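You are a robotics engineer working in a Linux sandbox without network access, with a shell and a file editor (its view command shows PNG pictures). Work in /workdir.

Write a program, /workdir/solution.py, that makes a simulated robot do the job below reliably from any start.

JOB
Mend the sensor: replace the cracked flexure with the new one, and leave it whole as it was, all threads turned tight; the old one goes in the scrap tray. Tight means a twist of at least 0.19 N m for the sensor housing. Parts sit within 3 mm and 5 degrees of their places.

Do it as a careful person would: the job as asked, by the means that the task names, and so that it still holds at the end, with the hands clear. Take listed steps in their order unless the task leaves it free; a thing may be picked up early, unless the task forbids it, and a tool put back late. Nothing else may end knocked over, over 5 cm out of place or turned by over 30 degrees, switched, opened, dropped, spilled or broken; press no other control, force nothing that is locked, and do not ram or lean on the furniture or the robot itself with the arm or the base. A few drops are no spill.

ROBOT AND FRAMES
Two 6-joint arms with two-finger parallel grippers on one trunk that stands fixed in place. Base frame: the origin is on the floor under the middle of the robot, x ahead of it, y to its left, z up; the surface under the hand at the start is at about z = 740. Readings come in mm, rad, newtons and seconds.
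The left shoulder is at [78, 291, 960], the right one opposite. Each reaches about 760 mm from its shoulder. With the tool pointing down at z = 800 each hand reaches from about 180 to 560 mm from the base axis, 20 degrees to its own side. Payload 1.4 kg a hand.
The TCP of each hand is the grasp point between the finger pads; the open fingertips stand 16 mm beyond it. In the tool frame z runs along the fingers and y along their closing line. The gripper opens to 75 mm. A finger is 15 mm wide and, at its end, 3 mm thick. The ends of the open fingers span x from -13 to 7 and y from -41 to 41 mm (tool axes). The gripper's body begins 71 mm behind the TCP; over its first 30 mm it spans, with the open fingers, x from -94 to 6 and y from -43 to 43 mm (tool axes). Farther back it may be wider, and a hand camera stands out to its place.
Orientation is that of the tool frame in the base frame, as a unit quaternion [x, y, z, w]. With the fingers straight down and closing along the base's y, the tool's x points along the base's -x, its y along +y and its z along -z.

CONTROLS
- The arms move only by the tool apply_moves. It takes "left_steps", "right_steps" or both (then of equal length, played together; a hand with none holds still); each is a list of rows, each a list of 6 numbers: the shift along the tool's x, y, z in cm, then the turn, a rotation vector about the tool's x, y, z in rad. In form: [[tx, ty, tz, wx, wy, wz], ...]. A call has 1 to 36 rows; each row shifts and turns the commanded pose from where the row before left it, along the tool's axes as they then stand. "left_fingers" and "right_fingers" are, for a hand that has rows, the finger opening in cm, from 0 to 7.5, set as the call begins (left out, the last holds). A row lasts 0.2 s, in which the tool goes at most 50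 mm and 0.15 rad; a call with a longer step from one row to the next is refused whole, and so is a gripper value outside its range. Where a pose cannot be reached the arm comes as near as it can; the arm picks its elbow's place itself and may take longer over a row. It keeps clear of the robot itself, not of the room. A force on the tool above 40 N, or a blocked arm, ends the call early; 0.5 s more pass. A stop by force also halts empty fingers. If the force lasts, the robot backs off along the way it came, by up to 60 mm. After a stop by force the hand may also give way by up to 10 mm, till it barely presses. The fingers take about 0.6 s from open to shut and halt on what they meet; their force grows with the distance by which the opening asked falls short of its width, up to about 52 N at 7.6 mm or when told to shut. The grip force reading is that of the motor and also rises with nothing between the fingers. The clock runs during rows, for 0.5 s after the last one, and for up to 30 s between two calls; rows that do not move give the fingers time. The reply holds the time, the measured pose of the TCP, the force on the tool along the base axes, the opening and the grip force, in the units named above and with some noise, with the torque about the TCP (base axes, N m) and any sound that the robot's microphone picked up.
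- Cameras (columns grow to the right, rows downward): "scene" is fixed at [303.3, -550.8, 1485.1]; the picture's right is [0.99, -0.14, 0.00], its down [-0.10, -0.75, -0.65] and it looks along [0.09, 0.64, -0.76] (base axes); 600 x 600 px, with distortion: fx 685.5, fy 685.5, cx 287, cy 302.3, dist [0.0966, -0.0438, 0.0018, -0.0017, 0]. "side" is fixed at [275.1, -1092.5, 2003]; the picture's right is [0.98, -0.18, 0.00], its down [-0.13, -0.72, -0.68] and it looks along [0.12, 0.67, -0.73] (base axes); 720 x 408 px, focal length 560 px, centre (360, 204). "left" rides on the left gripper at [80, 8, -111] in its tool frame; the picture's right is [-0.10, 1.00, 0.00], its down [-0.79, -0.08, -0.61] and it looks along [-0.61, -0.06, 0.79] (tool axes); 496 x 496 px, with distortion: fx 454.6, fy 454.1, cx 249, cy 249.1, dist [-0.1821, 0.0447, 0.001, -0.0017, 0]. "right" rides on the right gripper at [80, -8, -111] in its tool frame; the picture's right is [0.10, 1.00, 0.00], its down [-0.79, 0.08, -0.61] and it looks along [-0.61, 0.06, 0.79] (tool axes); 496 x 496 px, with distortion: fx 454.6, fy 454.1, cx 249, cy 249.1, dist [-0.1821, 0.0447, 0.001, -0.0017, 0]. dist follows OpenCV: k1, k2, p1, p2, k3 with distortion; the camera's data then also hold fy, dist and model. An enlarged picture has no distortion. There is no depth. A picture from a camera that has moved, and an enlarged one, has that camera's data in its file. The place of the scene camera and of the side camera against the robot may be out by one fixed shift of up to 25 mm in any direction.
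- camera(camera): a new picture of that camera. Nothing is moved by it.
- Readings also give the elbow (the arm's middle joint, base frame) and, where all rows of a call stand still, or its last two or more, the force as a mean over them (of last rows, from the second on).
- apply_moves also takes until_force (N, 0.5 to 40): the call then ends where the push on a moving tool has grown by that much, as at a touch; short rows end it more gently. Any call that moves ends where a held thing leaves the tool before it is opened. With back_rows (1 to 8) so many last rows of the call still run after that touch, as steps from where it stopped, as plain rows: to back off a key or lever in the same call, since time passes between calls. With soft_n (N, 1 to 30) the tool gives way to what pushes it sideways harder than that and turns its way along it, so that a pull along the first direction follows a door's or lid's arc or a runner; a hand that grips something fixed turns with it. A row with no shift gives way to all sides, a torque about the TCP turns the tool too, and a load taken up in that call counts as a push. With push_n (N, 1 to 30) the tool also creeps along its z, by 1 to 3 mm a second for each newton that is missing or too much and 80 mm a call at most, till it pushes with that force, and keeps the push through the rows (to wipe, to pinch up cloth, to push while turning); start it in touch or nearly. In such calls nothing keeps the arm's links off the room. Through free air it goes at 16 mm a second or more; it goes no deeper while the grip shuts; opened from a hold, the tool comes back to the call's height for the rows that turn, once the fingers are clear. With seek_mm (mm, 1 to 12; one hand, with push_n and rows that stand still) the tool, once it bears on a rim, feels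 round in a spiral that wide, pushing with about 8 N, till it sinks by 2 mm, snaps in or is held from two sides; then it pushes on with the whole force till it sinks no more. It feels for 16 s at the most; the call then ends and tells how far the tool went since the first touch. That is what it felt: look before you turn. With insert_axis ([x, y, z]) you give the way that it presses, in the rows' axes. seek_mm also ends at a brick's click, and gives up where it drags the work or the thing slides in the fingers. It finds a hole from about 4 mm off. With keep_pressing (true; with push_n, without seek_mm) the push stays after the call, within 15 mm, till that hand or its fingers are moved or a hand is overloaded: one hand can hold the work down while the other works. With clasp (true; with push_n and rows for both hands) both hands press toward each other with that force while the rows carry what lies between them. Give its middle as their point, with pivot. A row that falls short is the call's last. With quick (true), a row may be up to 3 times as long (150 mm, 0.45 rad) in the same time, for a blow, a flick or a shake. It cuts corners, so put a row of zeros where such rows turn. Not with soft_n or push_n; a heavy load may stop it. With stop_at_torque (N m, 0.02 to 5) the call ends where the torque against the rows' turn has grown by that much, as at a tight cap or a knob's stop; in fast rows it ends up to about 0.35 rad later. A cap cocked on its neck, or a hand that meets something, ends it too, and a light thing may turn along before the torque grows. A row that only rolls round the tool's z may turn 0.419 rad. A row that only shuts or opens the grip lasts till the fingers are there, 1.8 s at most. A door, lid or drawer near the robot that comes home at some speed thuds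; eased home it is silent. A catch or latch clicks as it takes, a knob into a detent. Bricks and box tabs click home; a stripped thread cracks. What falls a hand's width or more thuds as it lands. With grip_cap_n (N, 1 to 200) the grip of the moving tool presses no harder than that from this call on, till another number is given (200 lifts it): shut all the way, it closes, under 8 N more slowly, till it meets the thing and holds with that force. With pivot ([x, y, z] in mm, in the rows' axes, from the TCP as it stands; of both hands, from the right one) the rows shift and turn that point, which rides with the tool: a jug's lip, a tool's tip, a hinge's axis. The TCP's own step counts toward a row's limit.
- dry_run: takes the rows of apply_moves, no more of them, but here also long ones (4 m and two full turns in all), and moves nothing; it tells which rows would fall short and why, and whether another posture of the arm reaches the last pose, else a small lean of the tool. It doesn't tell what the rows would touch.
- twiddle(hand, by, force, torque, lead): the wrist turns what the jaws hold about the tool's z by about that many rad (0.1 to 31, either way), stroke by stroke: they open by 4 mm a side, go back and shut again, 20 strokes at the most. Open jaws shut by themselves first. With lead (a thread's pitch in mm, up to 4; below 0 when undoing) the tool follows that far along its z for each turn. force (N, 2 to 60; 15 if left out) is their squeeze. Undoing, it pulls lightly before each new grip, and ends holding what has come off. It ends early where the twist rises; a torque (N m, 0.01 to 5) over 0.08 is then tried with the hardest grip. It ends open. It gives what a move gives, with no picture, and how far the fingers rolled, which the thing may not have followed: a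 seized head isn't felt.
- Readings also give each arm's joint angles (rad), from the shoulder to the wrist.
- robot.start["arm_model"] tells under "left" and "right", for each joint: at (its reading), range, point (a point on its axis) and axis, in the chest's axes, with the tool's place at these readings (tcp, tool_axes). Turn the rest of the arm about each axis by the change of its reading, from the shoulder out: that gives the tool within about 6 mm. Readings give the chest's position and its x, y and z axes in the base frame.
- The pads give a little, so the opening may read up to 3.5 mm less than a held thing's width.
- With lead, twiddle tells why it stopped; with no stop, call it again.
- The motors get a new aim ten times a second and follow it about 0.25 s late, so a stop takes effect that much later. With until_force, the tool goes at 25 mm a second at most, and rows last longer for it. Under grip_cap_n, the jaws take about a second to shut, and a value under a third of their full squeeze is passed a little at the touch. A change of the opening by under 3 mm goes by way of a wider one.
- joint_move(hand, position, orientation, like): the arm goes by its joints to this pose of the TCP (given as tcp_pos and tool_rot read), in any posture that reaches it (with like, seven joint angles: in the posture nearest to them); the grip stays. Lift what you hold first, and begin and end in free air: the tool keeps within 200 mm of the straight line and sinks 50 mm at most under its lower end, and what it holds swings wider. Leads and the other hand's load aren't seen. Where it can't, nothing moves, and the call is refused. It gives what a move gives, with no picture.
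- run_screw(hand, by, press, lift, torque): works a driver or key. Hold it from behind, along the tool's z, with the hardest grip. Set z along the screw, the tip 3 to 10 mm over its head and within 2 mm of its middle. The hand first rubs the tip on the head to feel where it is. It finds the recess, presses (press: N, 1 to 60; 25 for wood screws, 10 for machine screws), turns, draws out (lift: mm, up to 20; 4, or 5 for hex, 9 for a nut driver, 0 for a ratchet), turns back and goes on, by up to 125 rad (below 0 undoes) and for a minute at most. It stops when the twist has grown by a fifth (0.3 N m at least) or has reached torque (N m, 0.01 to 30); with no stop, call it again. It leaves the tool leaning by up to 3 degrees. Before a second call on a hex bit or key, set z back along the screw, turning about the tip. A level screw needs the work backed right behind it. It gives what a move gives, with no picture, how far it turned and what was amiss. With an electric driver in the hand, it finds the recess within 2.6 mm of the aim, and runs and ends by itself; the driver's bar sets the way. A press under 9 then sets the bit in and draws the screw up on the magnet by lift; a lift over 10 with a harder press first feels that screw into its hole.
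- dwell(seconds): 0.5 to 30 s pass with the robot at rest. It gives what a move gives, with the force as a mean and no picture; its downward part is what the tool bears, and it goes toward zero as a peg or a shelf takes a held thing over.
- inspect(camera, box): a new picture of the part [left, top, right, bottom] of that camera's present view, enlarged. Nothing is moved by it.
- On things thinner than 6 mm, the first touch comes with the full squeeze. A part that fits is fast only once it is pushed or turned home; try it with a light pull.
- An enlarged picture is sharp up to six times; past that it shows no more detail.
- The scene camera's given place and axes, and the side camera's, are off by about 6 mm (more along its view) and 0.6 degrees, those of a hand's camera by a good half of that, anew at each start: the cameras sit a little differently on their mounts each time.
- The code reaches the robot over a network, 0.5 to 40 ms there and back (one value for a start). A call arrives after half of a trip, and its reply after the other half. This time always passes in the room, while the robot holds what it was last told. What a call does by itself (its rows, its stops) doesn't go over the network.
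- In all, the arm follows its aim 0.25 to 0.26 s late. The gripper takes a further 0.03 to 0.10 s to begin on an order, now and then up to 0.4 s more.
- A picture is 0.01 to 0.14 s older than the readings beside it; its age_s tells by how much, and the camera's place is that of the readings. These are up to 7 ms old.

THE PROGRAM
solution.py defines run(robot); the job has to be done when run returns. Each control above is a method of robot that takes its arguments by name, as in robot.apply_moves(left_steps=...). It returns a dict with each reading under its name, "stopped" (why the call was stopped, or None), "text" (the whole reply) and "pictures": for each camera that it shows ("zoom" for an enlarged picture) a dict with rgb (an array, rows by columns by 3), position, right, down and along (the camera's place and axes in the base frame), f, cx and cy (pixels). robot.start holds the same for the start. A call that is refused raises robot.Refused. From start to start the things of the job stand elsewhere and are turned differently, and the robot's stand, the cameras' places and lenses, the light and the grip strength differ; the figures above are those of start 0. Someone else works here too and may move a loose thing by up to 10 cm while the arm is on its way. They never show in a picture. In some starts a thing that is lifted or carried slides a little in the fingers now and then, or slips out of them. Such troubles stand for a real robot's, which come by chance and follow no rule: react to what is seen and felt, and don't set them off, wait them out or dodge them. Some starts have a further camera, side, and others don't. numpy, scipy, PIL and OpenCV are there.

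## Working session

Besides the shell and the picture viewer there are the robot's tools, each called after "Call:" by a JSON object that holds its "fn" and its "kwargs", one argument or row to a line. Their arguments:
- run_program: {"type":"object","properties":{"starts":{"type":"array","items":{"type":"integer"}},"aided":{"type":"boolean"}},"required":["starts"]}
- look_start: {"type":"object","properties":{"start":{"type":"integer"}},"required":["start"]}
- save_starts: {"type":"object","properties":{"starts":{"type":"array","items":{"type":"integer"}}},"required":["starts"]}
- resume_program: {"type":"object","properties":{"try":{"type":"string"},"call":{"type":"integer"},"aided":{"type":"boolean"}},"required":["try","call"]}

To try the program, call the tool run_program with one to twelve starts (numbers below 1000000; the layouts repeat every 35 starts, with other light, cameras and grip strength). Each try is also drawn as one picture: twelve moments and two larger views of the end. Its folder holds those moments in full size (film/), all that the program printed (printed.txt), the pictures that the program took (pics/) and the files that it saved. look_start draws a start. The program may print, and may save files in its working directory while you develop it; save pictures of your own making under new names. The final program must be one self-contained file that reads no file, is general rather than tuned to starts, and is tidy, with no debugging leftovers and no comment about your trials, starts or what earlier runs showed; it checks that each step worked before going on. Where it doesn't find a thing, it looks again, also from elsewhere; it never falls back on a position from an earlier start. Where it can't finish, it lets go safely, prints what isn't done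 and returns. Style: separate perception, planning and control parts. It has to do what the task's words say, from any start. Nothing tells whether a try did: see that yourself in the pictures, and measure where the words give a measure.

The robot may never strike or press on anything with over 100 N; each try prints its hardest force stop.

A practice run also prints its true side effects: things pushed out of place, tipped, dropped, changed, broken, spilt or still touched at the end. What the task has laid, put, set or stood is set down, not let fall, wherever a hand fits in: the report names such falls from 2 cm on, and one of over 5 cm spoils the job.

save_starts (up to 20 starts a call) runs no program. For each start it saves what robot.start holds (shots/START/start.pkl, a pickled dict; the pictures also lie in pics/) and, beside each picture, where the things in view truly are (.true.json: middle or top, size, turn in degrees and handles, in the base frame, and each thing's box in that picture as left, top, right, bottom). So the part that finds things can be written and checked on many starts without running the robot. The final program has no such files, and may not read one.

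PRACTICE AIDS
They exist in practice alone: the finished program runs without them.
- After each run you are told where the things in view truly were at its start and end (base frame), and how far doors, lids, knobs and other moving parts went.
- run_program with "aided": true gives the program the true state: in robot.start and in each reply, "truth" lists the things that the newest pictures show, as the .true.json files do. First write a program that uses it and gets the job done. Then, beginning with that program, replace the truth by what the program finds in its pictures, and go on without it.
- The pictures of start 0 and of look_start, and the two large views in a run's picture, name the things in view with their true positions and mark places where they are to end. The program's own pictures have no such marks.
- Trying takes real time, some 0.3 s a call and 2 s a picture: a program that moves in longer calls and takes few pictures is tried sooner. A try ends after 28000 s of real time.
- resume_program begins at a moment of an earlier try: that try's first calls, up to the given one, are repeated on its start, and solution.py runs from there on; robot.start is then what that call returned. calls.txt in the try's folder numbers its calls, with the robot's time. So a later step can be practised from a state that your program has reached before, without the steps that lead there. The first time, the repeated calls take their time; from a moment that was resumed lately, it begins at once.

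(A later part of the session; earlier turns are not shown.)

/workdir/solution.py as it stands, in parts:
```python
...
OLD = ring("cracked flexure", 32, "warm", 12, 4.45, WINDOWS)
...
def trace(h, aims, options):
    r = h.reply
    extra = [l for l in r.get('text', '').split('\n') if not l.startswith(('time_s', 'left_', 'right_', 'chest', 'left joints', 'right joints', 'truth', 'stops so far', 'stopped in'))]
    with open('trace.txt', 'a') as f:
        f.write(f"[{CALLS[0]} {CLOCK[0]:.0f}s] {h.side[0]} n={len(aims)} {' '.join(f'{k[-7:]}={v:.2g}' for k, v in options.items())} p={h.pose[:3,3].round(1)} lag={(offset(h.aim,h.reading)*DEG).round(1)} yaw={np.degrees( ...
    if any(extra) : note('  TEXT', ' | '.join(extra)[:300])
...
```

Call:
{"fn": "run_program", "kwargs": {
  "starts": [0,1,2,3],
  "aided": true
}}

```text
start 0: the program ran to its end; ended at 274 s after 163 calls; force stops 0; side effects: sensor cracked is still touched; picture: runs/019_start0/film.png
truly, at the start (base frame, mm): new flexure middle [312.0, -195.0, 746.0], turned 34.0 degrees; stylus middle [375.0, 40.0, 821.0], turned -90.0 degrees; sensor housing middle [375.0, 40.0, 793.0], turned -90.0 degrees; scrap tray top [381.0, 227.0, 744.0], turned -113.0 degrees; green spares board middle [335.0, -125.0, 758.0], turned -90.0 degrees; scrap tray middle [381.0, 227.0, 752.0], turned -113.0 degrees; pattern projector middle [210.0, -275.0, 771.0], turned -90.0 degrees; diffuser ring middle [292.0, -282.0, 751.0], turned -90.0 degrees; ring light middle [380.0, -282.0, 752.0], turned -90.0 degrees; marker ball middle [200.0, -340.0, 761.0], turned -90.0 degrees; grey projector board middle [340.0, -320.0, 748.0], turned -90.0 degrees; knurled nut middle [255.0, -365.0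, 754.0], turned -90.0 degrees; spacer middle [310.0, -365.0, 761.0], turned -90.0 degrees; camera middle [465.0, -282.0, 766.0], turned -90.0 degrees; lens cap middle [385.0, -362.0, 752.0], turned -90.0 degrees; long lens middle [465.0, -360.0, 774.0], turned -90.0 degrees
truly, at the end (base frame, mm): new flexure middle [312.0, -195.0, 746.0], turned 34.0 degrees; brass spacer middle [486.0, -49.0, 745.0], turned -133.0 degrees; gauge board middle [486.0, -49.0, 756.0], turned -133.0 degrees; pressure ring middle [486.0, -49.0, 767.0], turned -133.0 degrees; stylus middle [379.0, -126.0, 791.0], turned -90.0 degrees; sensor housing middle [260.0, 52.0, 769.0], turned -6.0 degrees; cracked flexure middle [281.0, 278.0, 961.0], turned 8.0 degrees; scrap tray top [381.0, 227.0, 744.0], turned -113.0 degrees; pattern projector middle [210.0, -275.0, 771.0], turned -90.0 degrees; diffuser ring middle [292.0, -282.0, 751.0], turned -90.0 degrees; marker ball middle [200.0, -340.0, 761.0], turned -90.0 degrees; spacer middle [310.0, -365.0, 761.0], turned -90.0 degrees; knurled nut middle [255.0, -365.0, 754.0], turned -90.0 degrees; grey projector board middle [340.0, -320.0, 748.0], turned -90.0 degrees; ring light middle [380.0, -282.0, 752.0], turned -90.0 degrees; scrap tray middle [381.0, 227.0, 752.0], turned -113.0 degrees
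Trying again: the housing is not seen where it was put.
Trying again: the cracked flexure is not seen in the fingers.
Trying again: the cracked flexure is not seen in the fingers.
Trying again: the cracked flexure is not seen in the fingers.
Not done: the cracked flexure is not seen in the fingers.

start 1: the program ran to its end; ended at 273 s after 156 calls; force stops 0; side effects: sensor cracked is still touched; picture: runs/019_start1/film.png
truly, at the start (base frame, mm): new flexure middle [222.0, -186.0, 752.0], turned -80.0 degrees; stylus middle [375.0, -10.0, 821.0], turned -90.0 degrees; sensor housing middle [375.0, -10.0, 793.0], turned -90.0 degrees; scrap tray top [429.0, 149.0, 744.0], turned -119.0 degrees; green spares board middle [289.0, -198.0, 758.0], turned -89.0 degrees; pattern projector middle [210.0, -325.0, 771.0], turned -90.0 degrees; diffuser ring middle [292.0, -332.0, 751.0], turned -90.0 degrees; ring light middle [380.0, -332.0, 752.0], turned -90.0 degrees; scrap tray middle [429.0, 149.0, 752.0], turned -119.0 degrees; grey projector board middle [340.0, -370.0, 748.0], turned -90.0 degrees; camera middle [465.0, -332.0, 766.0], turned -90.0 degrees; lens cap middle [385.0, -412.0, 752.0], turned -90.0 degrees; long lens middle [465.0, -410.0, 774.0], turned -90.0 degrees
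truly, at the end (base frame, mm): new flexure middle [222.0, -186.0, 752.0], turned -80.0 degrees; brass spacer middle [440.0, -129.0, 745.0], turned -9.0 degrees; gauge board middle [440.0, -129.0, 756.0], turned -9.0 degrees; pressure ring middle [440.0, -129.0, 767.0], turned -9.0 degrees; stylus middle [333.0, -198.0, 791.0], turned -89.0 degrees; sensor housing middle [255.0, -56.0, 769.0], turned -12.0 degrees; cracked flexure middle [266.0, -275.0, 960.0], turned -56.0 degrees; scrap tray top [429.0, 149.0, 744.0], turned -119.0 degrees; pattern projector middle [210.0, -325.0, 771.0], turned -90.0 degrees; diffuser ring middle [292.0, -332.0, 751.0], turned -90.0 degrees; green spares board middle [289.0, -198.0, 758.0], turned -89.0 degrees; marker ball middle [200.0, -390.0, 761.0], turned -90.0 degrees; ring light middle [380.0, -332.0, 752.0], turned -90.0 degrees; spacer middle [310.0, -415.0, 761.0], turned -90.0 degrees; grey projector board middle [340.0, -370.0, 748.0], turned -90.0 degrees; knurled nut middle [255.0, -415.0, 754.0], turned -90.0 degrees
Trying again: the right hand has no way to where it should go.
Trying again: the right hand was stopped: it fell short.
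Trying again: the right hand has no way to where it should go.
Trying again: the right hand has no way to where it should go.
Not done: the right hand has no way to where it should go.

start 2: the program ran to its end; ended at 269 s after 195 calls; force stops 2, the hardest at 46 N; side effects: none; picture: runs/019_start2/film.png
truly, at the start (base frame, mm): new flexure middle [340.0, -44.0, 746.0], turned -123.0 degrees; stylus middle [475.0, -10.0, 821.0], turned -90.0 degrees; sensor housing middle [475.0, -10.0, 793.0], turned -90.0 degrees; scrap tray top [538.0, 127.0, 744.0], turned -119.0 degrees; green spares board middle [435.0, -175.0, 758.0], turned -90.0 degrees; pattern projector middle [310.0, -325.0, 771.0], turned -90.0 degrees; scrap tray middle [538.0, 127.0, 752.0], turned -119.0 degrees; diffuser ring middle [392.0, -332.0, 751.0], turned -90.0 degrees; marker ball middle [300.0, -390.0, 761.0], turned -90.0 degrees; ring light middle [480.0, -332.0, 752.0], turned -90.0 degrees; knurled nut middle [355.0, -415.0, 754.0], turned -90.0 degrees; grey projector board middle [440.0, -370.0, 748.0], turned -90.0 degrees
truly, at the end (base frame, mm): new flexure middle [340.0, -44.0, 746.0], turned -123.0 degrees; stylus middle [475.0, -9.0, 822.0], turned -106.0 degrees; sensor housing middle [475.0, -10.0, 793.0], turned -90.0 degrees; pattern projector middle [310.0, -325.0, 771.0], turned -90.0 degrees; marker ball middle [300.0, -390.0, 761.0], turned -90.0 degrees; diffuser ring middle [392.0, -332.0, 751.0], turned -90.0 degrees; knurled nut middle [355.0, -415.0, 754.0], turned -90.0 degrees; green spares board middle [435.0, -175.0, 758.0], turned -90.0 degrees; spacer middle [410.0, -415.0, 761.0], turned -90.0 degrees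; grey projector board middle [440.0, -370.0, 748.0], turned -90.0 degrees; ring light middle [480.0, -332.0, 752.0], turned -90.0 degrees; lens cap middle [485.0, -412.0, 752.0], turned -90.0 degrees; camera middle [565.0, -332.0, 766.0], turned -90.0 degrees; long lens middle [565.0, -410.0, 774.0], turned -90.0 degrees; scrap tray middle [538.0, 127.0, 752.0], turned -119.0 degrees; camera head base middle [425.0, -620.0, 772.0], turned -90.0 degrees
Trying again: the right hand was stopped: stopped in row 14 (right hand): the force on the tool passed its limit at 43 N (the readings are from after the stop); the commanded pose is now the measured one.
Trying again: the right hand was stopped: it fell short.
Trying again: the right hand was stopped: it fell short.
Trying again: the right hand was stopped: stopped in row 12 (right hand): the force on the tool passed its limit at 46 N (the readings are from after the stop); the commanded pose is now the measured one.
Not done: the right hand was stopped: stopped in row 12 (right hand): the force on the tool passed its limit at 46 N (the readings are from after the stop); the commanded pose is now the measured one.

start 3: the program ran to its end; ended at 1059 s after 834 calls; force stops 0; side effects: none; picture: runs/019_start3/film.png
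truly, at the start (base frame, mm): new flexure middle [254.0, 36.0, 746.0], turned 126.0 degrees; stylus middle [375.0, 40.0, 821.0], turned -90.0 degrees; sensor housing middle [375.0, 40.0, 793.0], turned -90.0 degrees; scrap tray top [434.0, 246.0, 744.0], turned -82.0 degrees; green spares board middle [335.0, -125.0, 758.0], turned -90.0 degrees; scrap tray middle [434.0, 246.0, 752.0], turned -82.0 degrees; pattern projector middle [210.0, -275.0, 771.0], turned -90.0 degrees; diffuser ring middle [292.0, -282.0, 751.0], turned -90.0 degrees; ring light middle [380.0, -282.0, 752.0], turned -90.0 degrees; grey projector board middle [340.0, -320.0, 748.0], turned -90.0 degrees; camera middle [465.0, -282.0, 766.0], turned -90.0 degrees; long lens middle [465.0, -360.0, 774.0], turned -90.0 degrees
truly, at the end (base frame, mm): new flexure middle [254.0, 36.0, 746.0], turned 126.0 degrees; brass spacer middle [489.0, 119.0, 745.0], turned -71.0 degrees; gauge board middle [489.0, 119.0, 756.0], turned -71.0 degrees; pressure ring middle [489.0, 119.0, 767.0], turned -72.0 degrees; stylus middle [378.0, -125.0, 791.0], turned -100.0 degrees; sensor housing middle [319.0, 165.0, 769.0], turned 28.0 degrees; cracked flexure middle [498.0, 21.0, 746.0], turned -92.0 degrees; scrap tray top [434.0, 246.0, 744.0], turned -82.0 degrees; pattern projector middle [210.0, -275.0, 771.0], turned -90.0 degrees; diffuser ring middle [292.0, -282.0, 751.0], turned -90.0 degrees; spacer middle [310.0, -365.0, 761.0], turned -90.0 degrees; knurled nut middle [255.0, -365.0, 754.0], turned -90.0 degrees; grey projector board middle [340.0, -320.0, 748.0], turned -90.0 degrees; ring light middle [380.0, -282.0, 752.0], turned -90.0 degrees; lens cap middle [385.0, -362.0, 752.0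], turned -90.0 degrees; scrap tray middle [434.0, 246.0, 752.0], turned -82.0 degrees
Trying again: the left hand was stopped: it fell short.
Trying again: the left hand was stopped: it fell short.
Not done: too many steps.
```

```bash
cd /workdir; cat > dev/lg.sh <<'E'
#!/bin/bash
# lg.sh run_start [from] [to]
awk -v a=${2:-0} -v b=${3:-99999} '{n=substr($1,2)+0; if (n>=a && n<=b) print}' /workdir/runs/$1/log.txt | grep -v -E "learn|mount|clue|  base" | sed -e 's/brass spacer + gauge board + pressure ring/STACK/g' -e "s/'cracked flexure', 'brass spacer', 'gauge board', 'pressure ring'/OLD+3/" | cut -c1-${W:-210}
E
cat > dev/tr.sh <<'E'
#!/bin/bash
awk -v a=${2:-0} -v b=${3:-99999} '{n=substr($1,2)+0; if (n>=a && n<=b) print}' /workdir/runs/$1/trace.txt | sed -e 's/stopped in row/row/' -e 's/the force on the tool changed by as much as was asked.*/TOUCH/' | cut -c1-${W:-230}
E
chmod +x dev/*.sh; for k in 0 1 2 3; do tail -1 runs/019_start$k/log.txt; done; dev/lg.sh 019_start0 85; ls -la --time-style=full-iso runs/019_start*/film.png runs/019_start*/solution.py
```

```text
[163 274s 439] END
[156 273s 460] END
[195 269s 390] END
[834 1059s 1457] END
[86 163s 243] stroke 16.99 -0.07 TRUTH [375.0, 40.0, 797.0] yaw 159.0 tilt 0
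[94 182s 281] stroke 20.40 -0.02 TRUTH [376.0, 40.0, 804.0] yaw -6.0 tilt 1
[95 184s 285] pull 10.49
[96 186s 291] === STEP [OLD+3] [('new flexure', ([ 322.1, -209.8,  740.2])), ('stylus', ([ 388.4, -138.3,  747.5]))] [None, 'housing']
[96 186s 291] site housing 100.00 None
[96 186s 291] site housing 2.07 ('table', ([262.97,  39.39, 740.  ]), (0.0))
[99 190s 297]   hold housing 0.99 132 [ 0.09  0.11 -2.4  -0.15 -0.38  0.04]
[101 194s 301] lowered 1.01 [-1.42 -0.4   1.01 -0.09  0.18 -0.1 ]
[104 196s 306]   observe housing 0.00 173 [ 1.7  -0.96 -0.12  0.42 -0.19  0.  ] TRUTH [260.0, 52.0, 769.0] yaw -6.0 tilt 0 mine [263.1  37.8 770. ] yaw -0 lean 0.3
[104 196s 306] !!! TROUBLE the housing is not seen where it was put
[104 196s 306] === STEP [OLD+3] [('new flexure', ([ 322.1, -209.8,  740.2])), ('stylus', ([ 388.4, -138.3,  747.5])), ('housing', None)] [None, None]
[104 196s 306] viewpoint right [261.41  38.91 740.  ] 0.45 [187.38 -38.18 923.05]
[107 201s 311] viewpoint right [261.78  37.27 739.08] 0.45 [256.94   8.71 818.07]
[110 204s 316]   observe housing 0.91 174 [ 0.2  -0.18  0.16 -0.31  0.48  0.01] TRUTH [260.0, 52.0, 769.0] yaw -6.0 tilt 0 mine [262.2  37.1 768.4] yaw 0 lean 0.5
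[110 204s 316] === STEP [OLD+3] [('new flexure', ([ 322.1, -209.8,  740.2])), ('stylus', ([ 388.4, -138.3,  747.5])), ('housing', ([262. ,  37.1, 739.2]))] [None, None]
[110 204s 317] grasp STACK 3.43 right
[118 214s 328] at grasp [-0.07  0.28 -0.49  0.19 -0.01  0.2 ]
[120 219s 349] === STEP ['cracked flexure'] [('new flexure', ([ 322.1, -209.8,  740.2])), ('stylus', ([ 388.4, -138.3,  747.5])), ('housing', ([262. ,  37.1, 739.2]))] [None, 'STACK']
[120 219s 349] site STACK 100.00 None
[120 219s 349] site STACK 2.83 ('table', ([492.97, -55.61, 740.  ]), (5.585053606381854))
[123 222s 365]   hold STACK 0.82 158 [ 0.07  0.09 -0.7  -0.29 -0.31 -1.15]
[125 226s 376] lowered 1.79 [ 0.93 -1.3   1.79  0.01  0.08 -0.39]
[128 228s 380]   observe STACK 0.73 209 [ 0.73 -0.39 -0.8   0.72  0.    0.01] TRUTH [486.0, -49.0, 745.0] yaw -133.0 tilt 0 mine [494.6 -57.4 746. ] yaw -40 lean 0.7
[128 228s 380] === STEP ['cracked flexure'] [('new flexure', ([ 322.1, -209.8,  740.2])), ('stylus', ([ 388.4, -138.3,  747.5])), ('housing', ([262. ,  37.1, 739.2])), ('STACK', ([494.6, -57.3, 741. ]))] [None,
[128 228s 381] grasp cracked flexure 2.86 left
[130 233s 384] viewpoint left [377.97  29.39 765.  ] 0.45 [337.32  95.7  880.39]
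[133 236s 389] viewpoint left [377.97  29.39 765.  ] 0.15 [338.31  22.77 898.22]
[136 241s 394] viewpoint left [377.97  29.39 765.  ] 0.15 [380.53  69.52 898.2 ]
[148 254s 408] at grasp [ 0.31  0.6  -0.63 -0.1  -0.23  0.17]
[150 260s 415] === STEP [] [('new flexure', ([ 322.1, -209.8,  740.2])), ('stylus', ([ 388.4, -138.3,  747.5])), ('housing', ([262. ,  37.1, 739.2])), ('STACK', ([494.6, -57.3, 741. ]))] ['cracked flexure', Non
[150 260s 415] site cracked flexure 0.16 ('tray', ([376.4 , 219.64, 747.18]), (5.585053606381854))
[153 264s 421]   hold cracked flexure 0.00 208 [ 0.19 -0.1  -0.75 -0.27 -0.8  -0.69]
[153 264s 421] !!! TROUBLE the cracked flexure is not seen in the fingers
[154 265s 423] === STEP [] [('new flexure', ([ 322.1, -209.8,  740.2])), ('stylus', ([ 388.4, -138.3,  747.5])), ('housing', ([262. ,  37.1, 739.2])), ('STACK', ([494.6, -57.3, 741. ]))] ['cracked flexure', Non
[154 265s 423] site cracked flexure 0.02 ('tray', ([376.4 , 219.64, 747.18]), (5.585053606381854))
[157 267s 428]   hold cracked flexure 0.00 212 [ 0.15 -0.13 -0.7  -0.21 -0.86 -0.7 ]
[157 267s 428] !!! TROUBLE the cracked flexure is not seen in the fingers
[158 268s 429] === STEP [] [('new flexure', ([ 322.1, -209.8,  740.2])), ('stylus', ([ 388.4, -138.3,  747.5])), ('housing', ([262. ,  37.1, 739.2])), ('STACK', ([494.6, -57.3, 741. ]))] ['cracked flexure', Non
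[158 268s 429] site cracked flexure 0.02 ('tray', ([376.4 , 219.64, 747.18]), (5.585053606381854))
[161 270s 433]   hold cracked flexure 0.00 210 [ 0.16 -0.14 -0.69 -0.15 -0.79 -0.69]
[161 270s 433] !!! TROUBLE the cracked flexure is not seen in the fingers
[163 274s 439] END
-rw-r--r-- 1 agent agent 907590 1970-01-01 00:00:00.000000000 +0000 runs/019_start0/film.png
-rw-r--r-- 1 agent agent  93813 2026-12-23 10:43:31.443335661 +0000 runs/019_start0/solution.py
-rw-r--r-- 1 agent agent 941592 1970-01-01 00:00:00.000000000 +0000 runs/019_start1/film.png
-rw-r--r-- 1 agent agent  93813 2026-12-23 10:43:32.010536208 +0000 runs/019_start1/solution.py
-rw-r--r-- 1 agent agent 981070 1970-01-01 00:00:00.000000000 +0000 runs/019_start2/film.png
-rw-r--r-- 1 agent agent  93813 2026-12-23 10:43:32.467310296 +0000 runs/019_start2/solution.py
-rw-r--r-- 1 agent agent 863509 1970-01-01 00:00:00.000000000 +0000 runs/019_start3/film.png
-rw-r--r-- 1 agent agent  93813 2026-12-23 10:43:27.649235784 +0000 runs/019_start3/solution.py
```

```bash
cd /workdir && dev/lg.sh 019_start1 85; dev/tr.sh 019_start1 135
```

```text
[85 151s 232] stroke 10.50 -0.02 TRUTH [375.0, -10.0, 795.0] yaw 148.0 tilt 0
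[90 167s 255] stroke 14.00 -0.05 TRUTH [375.0, -10.0, 796.0] yaw -12.0 tilt 0
[95 183s 276] stroke 17.50 -0.06 TRUTH [375.0, -10.0, 797.0] yaw -172.0 tilt 0
[96 184s 278] pull 0.15
[102 201s 309] stroke 21.00 -0.02 TRUTH [375.0, -11.0, 801.0] yaw 28.0 tilt 1
[103 203s 317] pull 10.99
[104 206s 326] === STEP [OLD+3] [('new flexure', ([ 225.7, -181. ,  749.1])), ('stylus', ([ 341.4, -190.2,  748.4]))] [None, 'housing']
[104 206s 326] site housing 100.00 None
[104 206s 327] site housing 1.25 ('table', ([255.42,  -0.16, 740.  ]), (0.0))
[105 206s 327]   DRY right hand would fall short: row 13, 14 (row 13: the arm would meet the robot's body; short by 8.0 mm and 0.0 rad; no clear posture reaches the last pose from here; it does with the tool tu
[106 206s 327]   DRY right hand would fall short: row 13, 14 (row 13: the arm would meet the robot's body; short by 8.0 mm and 0.0 rad; no clear posture reaches the last pose from here; it does with the tool tu
[107 206s 328]   DRY right hand would fall short: row 33, 34 (row 33: the arm would meet the robot's body; short by 8.0 mm and 0.0 rad; no clear posture reaches the last pose from here; it does with the tool tu
[107 206s 328] !!! TROUBLE the right hand has no way to where it should go
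[108 207s 329] === STEP [OLD+3] [('new flexure', ([ 225.7, -181. ,  749.1])), ('stylus', ([ 341.4, -190.2,  748.4]))] [None, 'housing']
[108 207s 329] site housing 100.00 None
[108 207s 329] site housing 1.53 ('table', ([260.42, -50.16, 740.  ]), (5.585053606381854))
[111 211s 335]   hold housing 0.96 133 [ 0.85 -0.15 -1.84  0.43  0.31 -0.08]
[113 214s 340] lowered 0.28 [-0.39  1.27  0.28  0.11 -0.24 -0.04]
[116 217s 343]   observe housing 0.89 170 [ 0.74 -0.29 -0.99 -0.34  0.36 -0.33] TRUTH [255.0, -56.0, 769.0] yaw -12.0 tilt 0 mine [261.  -49.  768.4] yaw -40 lean 0.3
[116 217s 343] === STEP [OLD+3] [('new flexure', ([ 225.7, -181. ,  749.1])), ('stylus', ([ 341.4, -190.2,  748.4])), ('housing', ([261. , -49.1, 739.3]))] [None, None]
[116 217s 344] grasp STACK 2.30 right
[123 227s 356] at grasp [ 0.66 -0.49  0.71 -0.05 -0.36 -0.1 ]
[125 233s 377] === STEP ['cracked flexure'] [('new flexure', ([ 225.7, -181. ,  749.1])), ('stylus', ([ 341.4, -190.2,  748.4])), ('housing', ([261. , -49.1, 739.3]))] [None, 'STACK']
[125 233s 377] site STACK 100.00 None
[125 233s 377] site STACK 1.84 ('table', ([290.42, 109.84, 740.  ]), (1.3962634015954636))
[128 237s 393]   hold STACK 0.75 143 [ 0.01  0.29 -0.97  0.34 -0.61  1.33]
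[129 238s 395]   TEXT right hand out of reach, approached as far as the arm can: row 1 (row 1: the arm would meet the other arm; short by 6.0 mm and 0.017 rad)
[129 238s 395] !!! TROUBLE the right hand was stopped: it fell short
[130 239s 398] === STEP ['cracked flexure'] [('new flexure', ([ 225.7, -181. ,  749.1])), ('stylus', ([ 341.4, -190.2,  748.4])), ('housing', ([261. , -49.1, 739.3]))] [None, 'STACK']
[130 239s 398] site STACK 100.00 None
[130 239s 398] site STACK 1.48 ('table', ([290.42, 109.84, 740.  ]), (1.5707963267948966))
[131 239s 399]   DRY right hand would fall short: row 3, 4 (row 3: the arm would meet the other arm; short by 2.0 mm and 0.105 rad; no clear posture reaches the last pose from here; it does with the tool turned
[132 239s 399]   DRY right hand would fall short: row 3, 4 (row 3: the arm would meet the other arm; short by 2.0 mm and 0.105 rad; no clear posture reaches the last pose from here; it does with the tool turned
[133 239s 400]   DRY right hand would fall short: row 1, 3, 4, 5, 6, 9 (row 1: the arm would meet the other arm; short by 14.0 mm and 0.0 rad; no clear posture reaches the last pose from here; it does with the 
[133 239s 400] !!! TROUBLE the right hand has no way to where it should go
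[134 240s 402] === STEP ['cracked flexure'] [('new flexure', ([ 225.7, -181. ,  749.1])), ('stylus', ([ 341.4, -190.2,  748.4])), ('housing', ([261. , -49.1, 739.3]))] [None, 'STACK']
[134 240s 402] site STACK 100.00 None
[134 240s 402] site STACK 2.10 ('table', ([ 450.42, -120.16,  740.  ]), (1.3962634015954636))
[137 245s 422]   hold STACK 0.76 144 [ 0.03 -0.01 -0.02  0.18  0.03  0.87]
[139 249s 433] lowered 1.10 [-1.6   0.34  1.1  -0.31  0.03 -0.08]
[142 251s 438]   observe STACK 0.82 236 [ 0.34 -0.9  -0.04  0.28 -0.05  1.68] TRUTH [440.0, -129.0, 745.0] yaw -9.0 tilt 0 mine [ 449.2 -120.8  746.1] yaw 82 lean 0.0
[142 251s 438] === STEP ['cracked flexure'] [('new flexure', ([ 225.7, -181. ,  749.1])), ('stylus', ([ 341.4, -190.2,  748.4])), ('housing', ([261. , -49.1, 739.3])), ('STACK', ([ 449.2, -120.8,  741.1]))] [No
[142 251s 439] grasp cracked flexure 2.35 right
[149 262s 448] at grasp [-0.14 -0.99  0.53 -0.4   0.1   0.18]
[151 268s 453] === STEP [] [('new flexure', ([ 225.7, -181. ,  749.1])), ('stylus', ([ 341.4, -190.2,  748.4])), ('housing', ([261. , -49.1, 739.3])), ('STACK', ([ 449.2, -120.8,  741.1]))] [None, 'cracked flex
[151 268s 453] site cracked flexure 0.41 ('tray', ([436.22, 157.31, 739.24]), (0.0))
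[152 268s 454]   DRY right hand would fall short: row 10, 11 (row 10: the arm would meet the other arm; short by 13.0 mm and 0.087 rad; another posture of the arm reaches the last pose)
[153 268s 454]   DRY right hand would fall short: row 11, 12, 13 (row 11: the arm would meet the other arm; short by 14.0 mm and 0.087 rad; another posture of the arm reaches the last pose)
[154 268s 454]   DRY right hand would fall short: row 22 (row 22: the arm would meet the other arm; short by 12.0 mm and 0.07 rad; another posture of the arm reaches the last pose)
[154 268s 454] !!! TROUBLE the right hand has no way to where it should go
[156 273s 460] END
[136 245s] r n=22  p=[ 452.  -123.9  788.7] lag=[ 2.   0.8  0.2 -0.1  0.2  0.1] yaw=81 F=[-4.7, -2.5, -1.0] T=[-0.01, -0.08, -0.03] gap=49.6  
[138 247s] r n=4  p=[ 448.3 -121.1  771. ] lag=[-0.3  1.   0.2 -0.4  0.2  0. ] yaw=82 F=[-3.9, -2.1, -0.4] T=[0.0, -0.05, -0.03] gap=49.6  
[139 249s] r n=9 l_force=8 p=[ 449.  -120.8  759.9] lag=[ 0.4  1.1 13.1 -0.4  0.2 -0. ] yaw=82 F=[0.7, 0.7, 1.6] T=[-0.01, -0.01, 0.01] gap=49.6 row 7 (right hand): TOUCH
[140 250s] r n=3 fingers=6.6 p=[ 449.2 -121.   759.7] lag=[ 0.6  1.2 -0.1 -0.4  0.2  0.2] yaw=82 F=[0.4, -0.3, 1.5] T=[0.0, 0.05, -0.05] gap=66.6  
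[141 251s] r n=4  p=[ 446.6 -129.9  800.8] lag=[ 0.5  0.6 -3.1 -0.2  0.4  0. ] yaw=82 F=[1.0, 0.1, -1.9] T=[-0.01, -0.01, -0.01] gap=66.6  
[144 257s] r n=22 fingers=6.6 p=[345.5  28.6 852. ] lag=[-1.2  1.9  0.1  0.1  0.5  0.2] yaw=-39 F=[-2.2, -4.3, -0.9] T=[0.0, 0.05, 0.0] gap=66.6  
[146 260s] r n=6 l_force=12 p=[364.8  14.2 816.6] lag=[-0.3  3.   0.6  0.2  0.2 -0.1] yaw=-39 F=[-1.7, 0.3, 0.6] T=[0.05, 0.02, -0.02] gap=66.6  
[148 262s] r n=7 l_force=12 p=[375.1   3.2 793. ] lag=[-0.5  2.2  0.7 -0.3  0.3  0.1] yaw=-38 F=[0.2, 0.5, 0.6] T=[-0.04, 0.01, -0.01] gap=66.6  
[150 264s] r n=5 p_cap_n=25 fingers=0 p=[375.9   3.  791.4] lag=[ 0.3  2.2 -0.6 -0.1  0.2  0.2] yaw=-38 F=[-0.1, -1.2, -0.4] T=[0.01, 0.0, -0.01] gap=49.4  
[151 268s] r n=14 l_force=15 p=[376.5   3.  850.4] lag=[ 0.8  2.2 -2.6 -0.2  0.2  0.3] yaw=-38 F=[1.9, 3.6, -2.5] T=[0.02, -0.03, -0.03] gap=49.4  
[156 273s] r n=24  p=[ 278.7 -268.6  976.3] lag=[ 3.8  1.6  1.3 -0.3 -0.2  0.2] yaw=0 F=[-2.3, -0.4, -3.4] T=[-0.05, -0.08, -0.03] gap=49.4  
```

```bash
cd /workdir && dev/lg.sh 019_start2 0 120; dev/tr.sh 019_start2 15 60
```

```text
[0 0s 3] find base left ((0.383399209486166), 194, ([574.32, 118.22, 715.97]))
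[0 0s 4] find base right ((0.9594594594594594), 497, ([473.  , -25.33, 726.7 ]))
[0 0s 7] === STEP [OLD+3, 'housing', 'stylus'] [('new flexure', None)] [None, None]
[2 7s 12] viewpoint left [473.   -25.33 765.  ] 0.45 [430.72  39.71 880.69]
[5 10s 18] viewpoint left [473.   -25.33 765.  ] 0.41 [414.73 -36.96 890.97]
[8 15s 26] viewpoint left [473.   -25.33 765.  ] 0.35 [474.97  34.05 890.89]
[11 22s 34] viewpoint left [340.94 -57.08 728.03] 0.45 [332.35 -35.21 805.8 ]
[14 25s 39]   observe new flexure 0.83 210 [-5.07  1.77 10.82 -1.22  4.24 90.49] TRUTH [340.0, -44.0, 746.0] yaw -123.0 tilt 0 mine [335.8 -55.1 744.8] yaw 55 lean 1.7
[14 25s 39] viewpoint left [551.45 104.43 740.  ] 0.45 [506.66 143.45 865.78]
[17 29s 45]   site tray 0.90 126 [  3.98  -3.83 -13.14   0.11   1.19  -1.19]
[17 29s 45] viewpoint left [ 424.66 -189.38  740.  ] 0.90 [ 400.93 -115.57  855.5 ]
[20 33s 51]   board 0.87 [ 424.66 -192.38  740.  ] socket 0.95 257 [ 426.08 -189.13  742.89]
[20 33s 51] === STEP [OLD+3, 'housing', 'stylus'] [('new flexure', ([335.9, -55.3, 738.8]))] [None, None]
[20 33s 51] grasp stylus 3.00 right
[22 38s 57] viewpoint right [473.   -25.33 765.  ] 0.45 [398.87 -49.77 879.05]
[25 41s 62] viewpoint right [473.   -25.33 765.  ] 0.61 [452.8  -82.   889.43]
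[28 45s 66] viewpoint right [473.   -25.33 765.  ] 0.57 [415.04  -9.19 889.42]
[41 59s 89] at grasp [ 0.4   0.86 -0.42  0.22 -0.48  0.22]
[43 65s 99] === STEP [OLD+3, 'housing'] [('new flexure', ([335.9, -55.3, 738.8]))] [None, 'stylus']
[43 65s 99] site stylus 0.00 ('spares', ([ 471.13, -190.48,  748.81]), (0.0))
[45 68s 103] !!! TROUBLE the right hand was stopped: stopped in row 14 (right hand): the force on the tool passed its limit at 43 N (the readings are from after the stop); the commanded pose is now the measured
[47 69s 106] SNAP [('new flexure', [340.0, -44.0, 746.0], 0), ('stylus', [476.0, -24.0, 856.0], 22), ('sensor housing', [475.0, -10.0, 793.0], 0)]
[47 69s 106] === STEP [OLD+3, 'housing'] [('new flexure', ([335.9, -55.3, 738.8])), ('stylus', None)] [None, None]
[47 69s 106] viewpoint right [475.52 -28.1  740.  ] 0.45 [379.01 -61.59 920.42]
[50 72s 111] viewpoint right [343.   -25.33 740.  ] 0.45 [254.62 -76.57 920.44]
[55 79s 120] viewpoint left [586.83   4.21 741.63] 1.39 [562.74  29.38 815.  ]
[58 83s 127]   observe stylus 0.00 26 [-0.08 -0.    0.84 -0.09 -0.45  0.03] TRUTH [475.0, -24.0, 856.0] yaw -92.0 tilt 21 mine [584.7  12.1 787.5] yaw -0 lean 10.3
[58 83s 127] viewpoint left [ 383.   -215.33  740.  ] 0.90 [355.24 -91.04 904.65]
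[58 83s 127] viewpoint left [383.   164.67 740.  ] 0.45 [282.75 179.55 921.82]
[58 83s 127] viewpoint left [ 543.   -195.33  740.  ] 1.35 [ 413.28 -118.99  883.78]
[58 83s 127] viewpoint left [543.   144.67 740.  ] 0.45 [463.04 206.94 921.82]
[61 87s 132] viewpoint left [583.   -25.33 740.  ] 0.90 [503.5   74.16 904.65]
[64 89s 136] viewpoint left [ 283.   -255.33  740.  ] 1.89 [ 320.54 -109.57  883.78]
[67 93s 141] viewpoint left [283.   204.67 740.  ] 0.75 [232.99 292.82 921.82]
[70 97s 148] viewpoint left [744.42 -69.29 742.15] 100.30 [734.13 -63.92 822.54]
[70 97s 148] viewpoint left [413.67 -65.76 743.24] 1.07 [390.31 -68.2  820.99]
[73 102s 153]   observe stylus 0.00 59 [-1.16  0.95  1.33 -0.25  0.41  0.03] TRUTH [475.0, -24.0, 856.0] yaw -92.0 tilt 21 mine [411.8 -64.6 790.3] yaw 0 lean 0.9
[73 102s 154] viewpoint left [413.33  -4.47 744.19] 0.60 [391.74   4.78 821.94]
[76 105s 159]   observe stylus 0.00 72 [-0.91 -0.2   0.29 -0.48 -0.   -0.02] TRUTH [475.0, -24.0, 856.0] yaw -92.0 tilt 21 mine [409.2  -4.8 790.1] yaw 0 lean 4.1
[76 105s 159] viewpoint left [475.52 -28.1  740.  ] 0.25 [411.31 -40.49 873.79]
[79 108s 165] viewpoint left [343.   -25.33 740.  ] 0.27 [277.6  -25.6  873.79]
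[82 111s 169] viewpoint left [ 383.   -215.33  740.  ] 2.81 [ 419.54 -120.11  848.5 ]
[85 116s 176] viewpoint left [383.   164.67 740.  ] 0.29 [324.46 135.51 873.79]
[88 122s 189] viewpoint left [ 543.   -195.33  740.  ] 2.99 [ 498.96 -103.34  848.5 ]
[91 127s 196] viewpoint left [543.   144.67 740.  ] 0.25 [487.17 110.61 873.79]
[94 132s 203] viewpoint left [583.   -25.33 740.  ] 1.71 [529.61  40.35 862.52]
[99 140s 212] viewpoint right [ 283.   -255.33  740.  ] 0.25 [ 255.5  -315.53  872.45]
[102 144s 218] viewpoint right [283.   204.67 740.  ] 1.15 [333.25 115.51 847.  ]
[105 148s 224] viewpoint right [432.23  11.82 743.32] 1.51 [442.17   4.2  822.53]
[108 151s 228]   observe stylus 0.53 46 [-15.27 -26.79   2.21   7.     6.69   0.26] TRUTH [475.0, -12.0, 829.0] yaw -101.0 tilt 7 mine [420.1 -21.2 790.8] yaw -0 lean 8.7
[108 151s 228] viewpoint right [ 425.03 -305.5   745.77] 0.25 [ 409.58 -324.16  822.22]
[111 156s 236]   observe stylus 0.00 26 [ 0.71 -0.    0.72 -0.21 -0.29 -0.08] TRUTH [476.0, -12.0, 829.0] yaw -77.0 tilt 10 mine [ 423.8 -317.7  790.5] yaw 0 lean 15.7
[111 156s 236] viewpoint right [475.52 -28.1  740.  ] 0.25 [411.84 -10.09 872.45]
[114 160s 241] viewpoint right [343.   -25.33 740.  ] 0.25 [277.06 -19.75 872.45]
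[117 163s 245] viewpoint right [ 383.   -215.33  740.  ] 0.25 [ 328.34 -178.03  872.45]
[120 166s 250] viewpoint right [383.   164.67 740.  ] 1.55 [304.24  99.32 847.  ]
[16 29s] l n=13 fingers=7.5 p=[509.3 143.8 867.3] lag=[ 2.6  0.5  1.5 -0.1 -0.4 -0.1] yaw=-39 F=[-7.8, 1.9, 0.1] T=[-0.01, -0.07, 0.01] gap=74.9  
[19 33s] l n=15 fingers=7.5 p=[ 399.9 -114.7  857.9] lag=[-1.1  0.8  2.3  0.2 -0.2  0.3] yaw=-70 F=[2.3, -1.6, 1.0] T=[0.08, 0.02, 0.02] gap=74.9  
[22 38s] l n=17  p=[280.8 270.6 975.7] lag=[ 5.8  0.7  0.7  0.5  0.  -0.1] yaw=-0 F=[3.0, -0.6, 2.0] T=[0.02, 0.02, 0.04] gap=74.9  
[24 41s] r n=12 fingers=7.5 p=[396.8 -49.1 881.2] lag=[-2.1  0.6  2.2  0.2  0.1  0.2] yaw=17 F=[0.2, -0.2, 1.1] T=[0.0, 0.04, 0.0] gap=74.9  
[27 45s] r n=12 fingers=7.5 p=[452.8 -81.3 889.5] lag=[-0.   0.6  0.1  0.  -0.2 -0.3] yaw=68 F=[-7.1, -2.2, -0.3] T=[-0.04, -0.01, -0.02] gap=74.9  
[30 49s] r n=17 fingers=7.5 p=[415.6  -8.8 891. ] lag=[ 0.6  0.4  1.6  0.2 -0.2  0.3] yaw=-18 F=[-5.9, -4.8, -1.5] T=[0.05, 0.0, 0.02] gap=74.9  
[33 52s] r n=7 fingers=3.4 p=[442.9 -23.5 906.6] lag=[-1.4  0.9 -1.9  0.2  0.1 -0.4] yaw=-2 F=[4.9, 4.8, 0.5] T=[0.04, 0.02, -0.01] gap=34.3  
[35 54s] r n=6 l_force=12 p=[459.3 -25.8 870.8] lag=[-0.9 -0.1  1.7  0.2  0.2 -0.4] yaw=-2 F=[-1.7, -0.9, 1.7] T=[0.01, 0.03, -0.04] gap=34.3  
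[37 56s] r n=7 l_force=12 p=[468.2 -24.1 844.1] lag=[-0.9  0.9  1.4 -0.   0.2 -0.4] yaw=-2 F=[-6.7, -5.5, -0.1] T=[-0.02, 0.03, -0.04] gap=34.3  
[39 58s] r n=2  p=[469.5 -25.  842.3] lag=[ 0.3  1.2  0.8 -0.   0.1 -0.2] yaw=-2 F=[4.7, 4.9, 3.2] T=[-0.02, -0.01, -0.03] gap=34.3  
[40 58s] r n=2  p=[469.4 -24.9 842.4] lag=[ 1.4  1.4  0.3  0.1 -0.2 -0. ] yaw=-2 F=[3.0, 4.2, 1.9] T=[-0.07, 0.07, 0.0] gap=34.3  
[41 59s] r n=2  p=[468.7 -24.3 842.4] lag=[ 1.8  2.3 -0.1  0.3 -0.6  0.2] yaw=-2 F=[5.9, 4.6, 1.3] T=[-0.02, 0.06, -0.01] gap=34.3  
[42 62s] r n=5 p_cap_n=25 fingers=0 p=[467.5 -25.  842.2] lag=[ 0.6  1.6 -0.2 -0.  -0.1  0. ] yaw=-2 F=[4.8, 4.5, 2.0] T=[-0.05, 0.01, -0.02] gap=16.8  
[43 65s] r n=14 l_force=15 p=[466.7 -26.2 905.9] lag=[-0.2  0.4  0.2  0.1  0.  -0.1] yaw=-2 F=[-3.4, -1.3, -2.8] T=[0.02, -0.06, -0.01] gap=6.2  
[45 68s] r n=15  p=[469.3 -60.  903.8] lag=[  8.8 129.4  30.4  29.5  -1.6   4.2] yaw=4 F=[3.2, 2.7, -0.2] T=[0.24, 0.02, 0.02] gap=6.2 row 14 (right hand): the force on the tool passed its limit at 43 N (the readings are from afte
[46 69s] r n=2  p=[469.2 -60.4 903.4] lag=[-0.1 -0.4 -0.4 -0.5  0.  -0.1] yaw=4 F=[-3.9, 2.6, -2.2] T=[0.21, -0.05, -0.01] gap=6.2  
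[49 72s] r n=9 fingers=7.5 p=[381.1 -70.4 914.3] lag=[ 2.3 -8.8 -6.  -3.6 -0.7 -1.1] yaw=15 F=[-4.3, -4.5, -1.7] T=[0.04, 0.02, -0.04] gap=74.9  
[52 75s] r n=9 fingers=7.5 p=[253.5 -78.8 920. ] lag=[-1.1 -2.3 -0.4 -0.8  0.2  0.1] yaw=27 F=[3.4, 3.0, 1.0] T=[0.01, 0.01, 0.03] gap=74.9  
[55 79s] r n=11  p=[ 274.9 -269.3  976.2] lag=[-0.1  0.4  1.2 -0.9 -0.1 -0.1] yaw=-0 F=[-2.0, 0.0, -1.6] T=[-0.04, -0.02, -0.03] gap=74.9  
[57 83s] l n=16 fingers=7.5 p=[566.9  31.5 812.6] lag=[ 3.9  2.4 -2.4  0.3  0.1  0.2] yaw=-46 F=[-10.6, 5.8, -0.5] T=[0.0, -0.06, 0.04] gap=74.9  
[60 87s] l n=11 fingers=7.5 p=[466.6 209.  919.3] lag=[ 3.6  2.2 -2.5  0.3  0.5  0. ] yaw=-35 F=[6.6, -0.9, 1.6] T=[0.03, 0.04, 0.01] gap=74.9  
```

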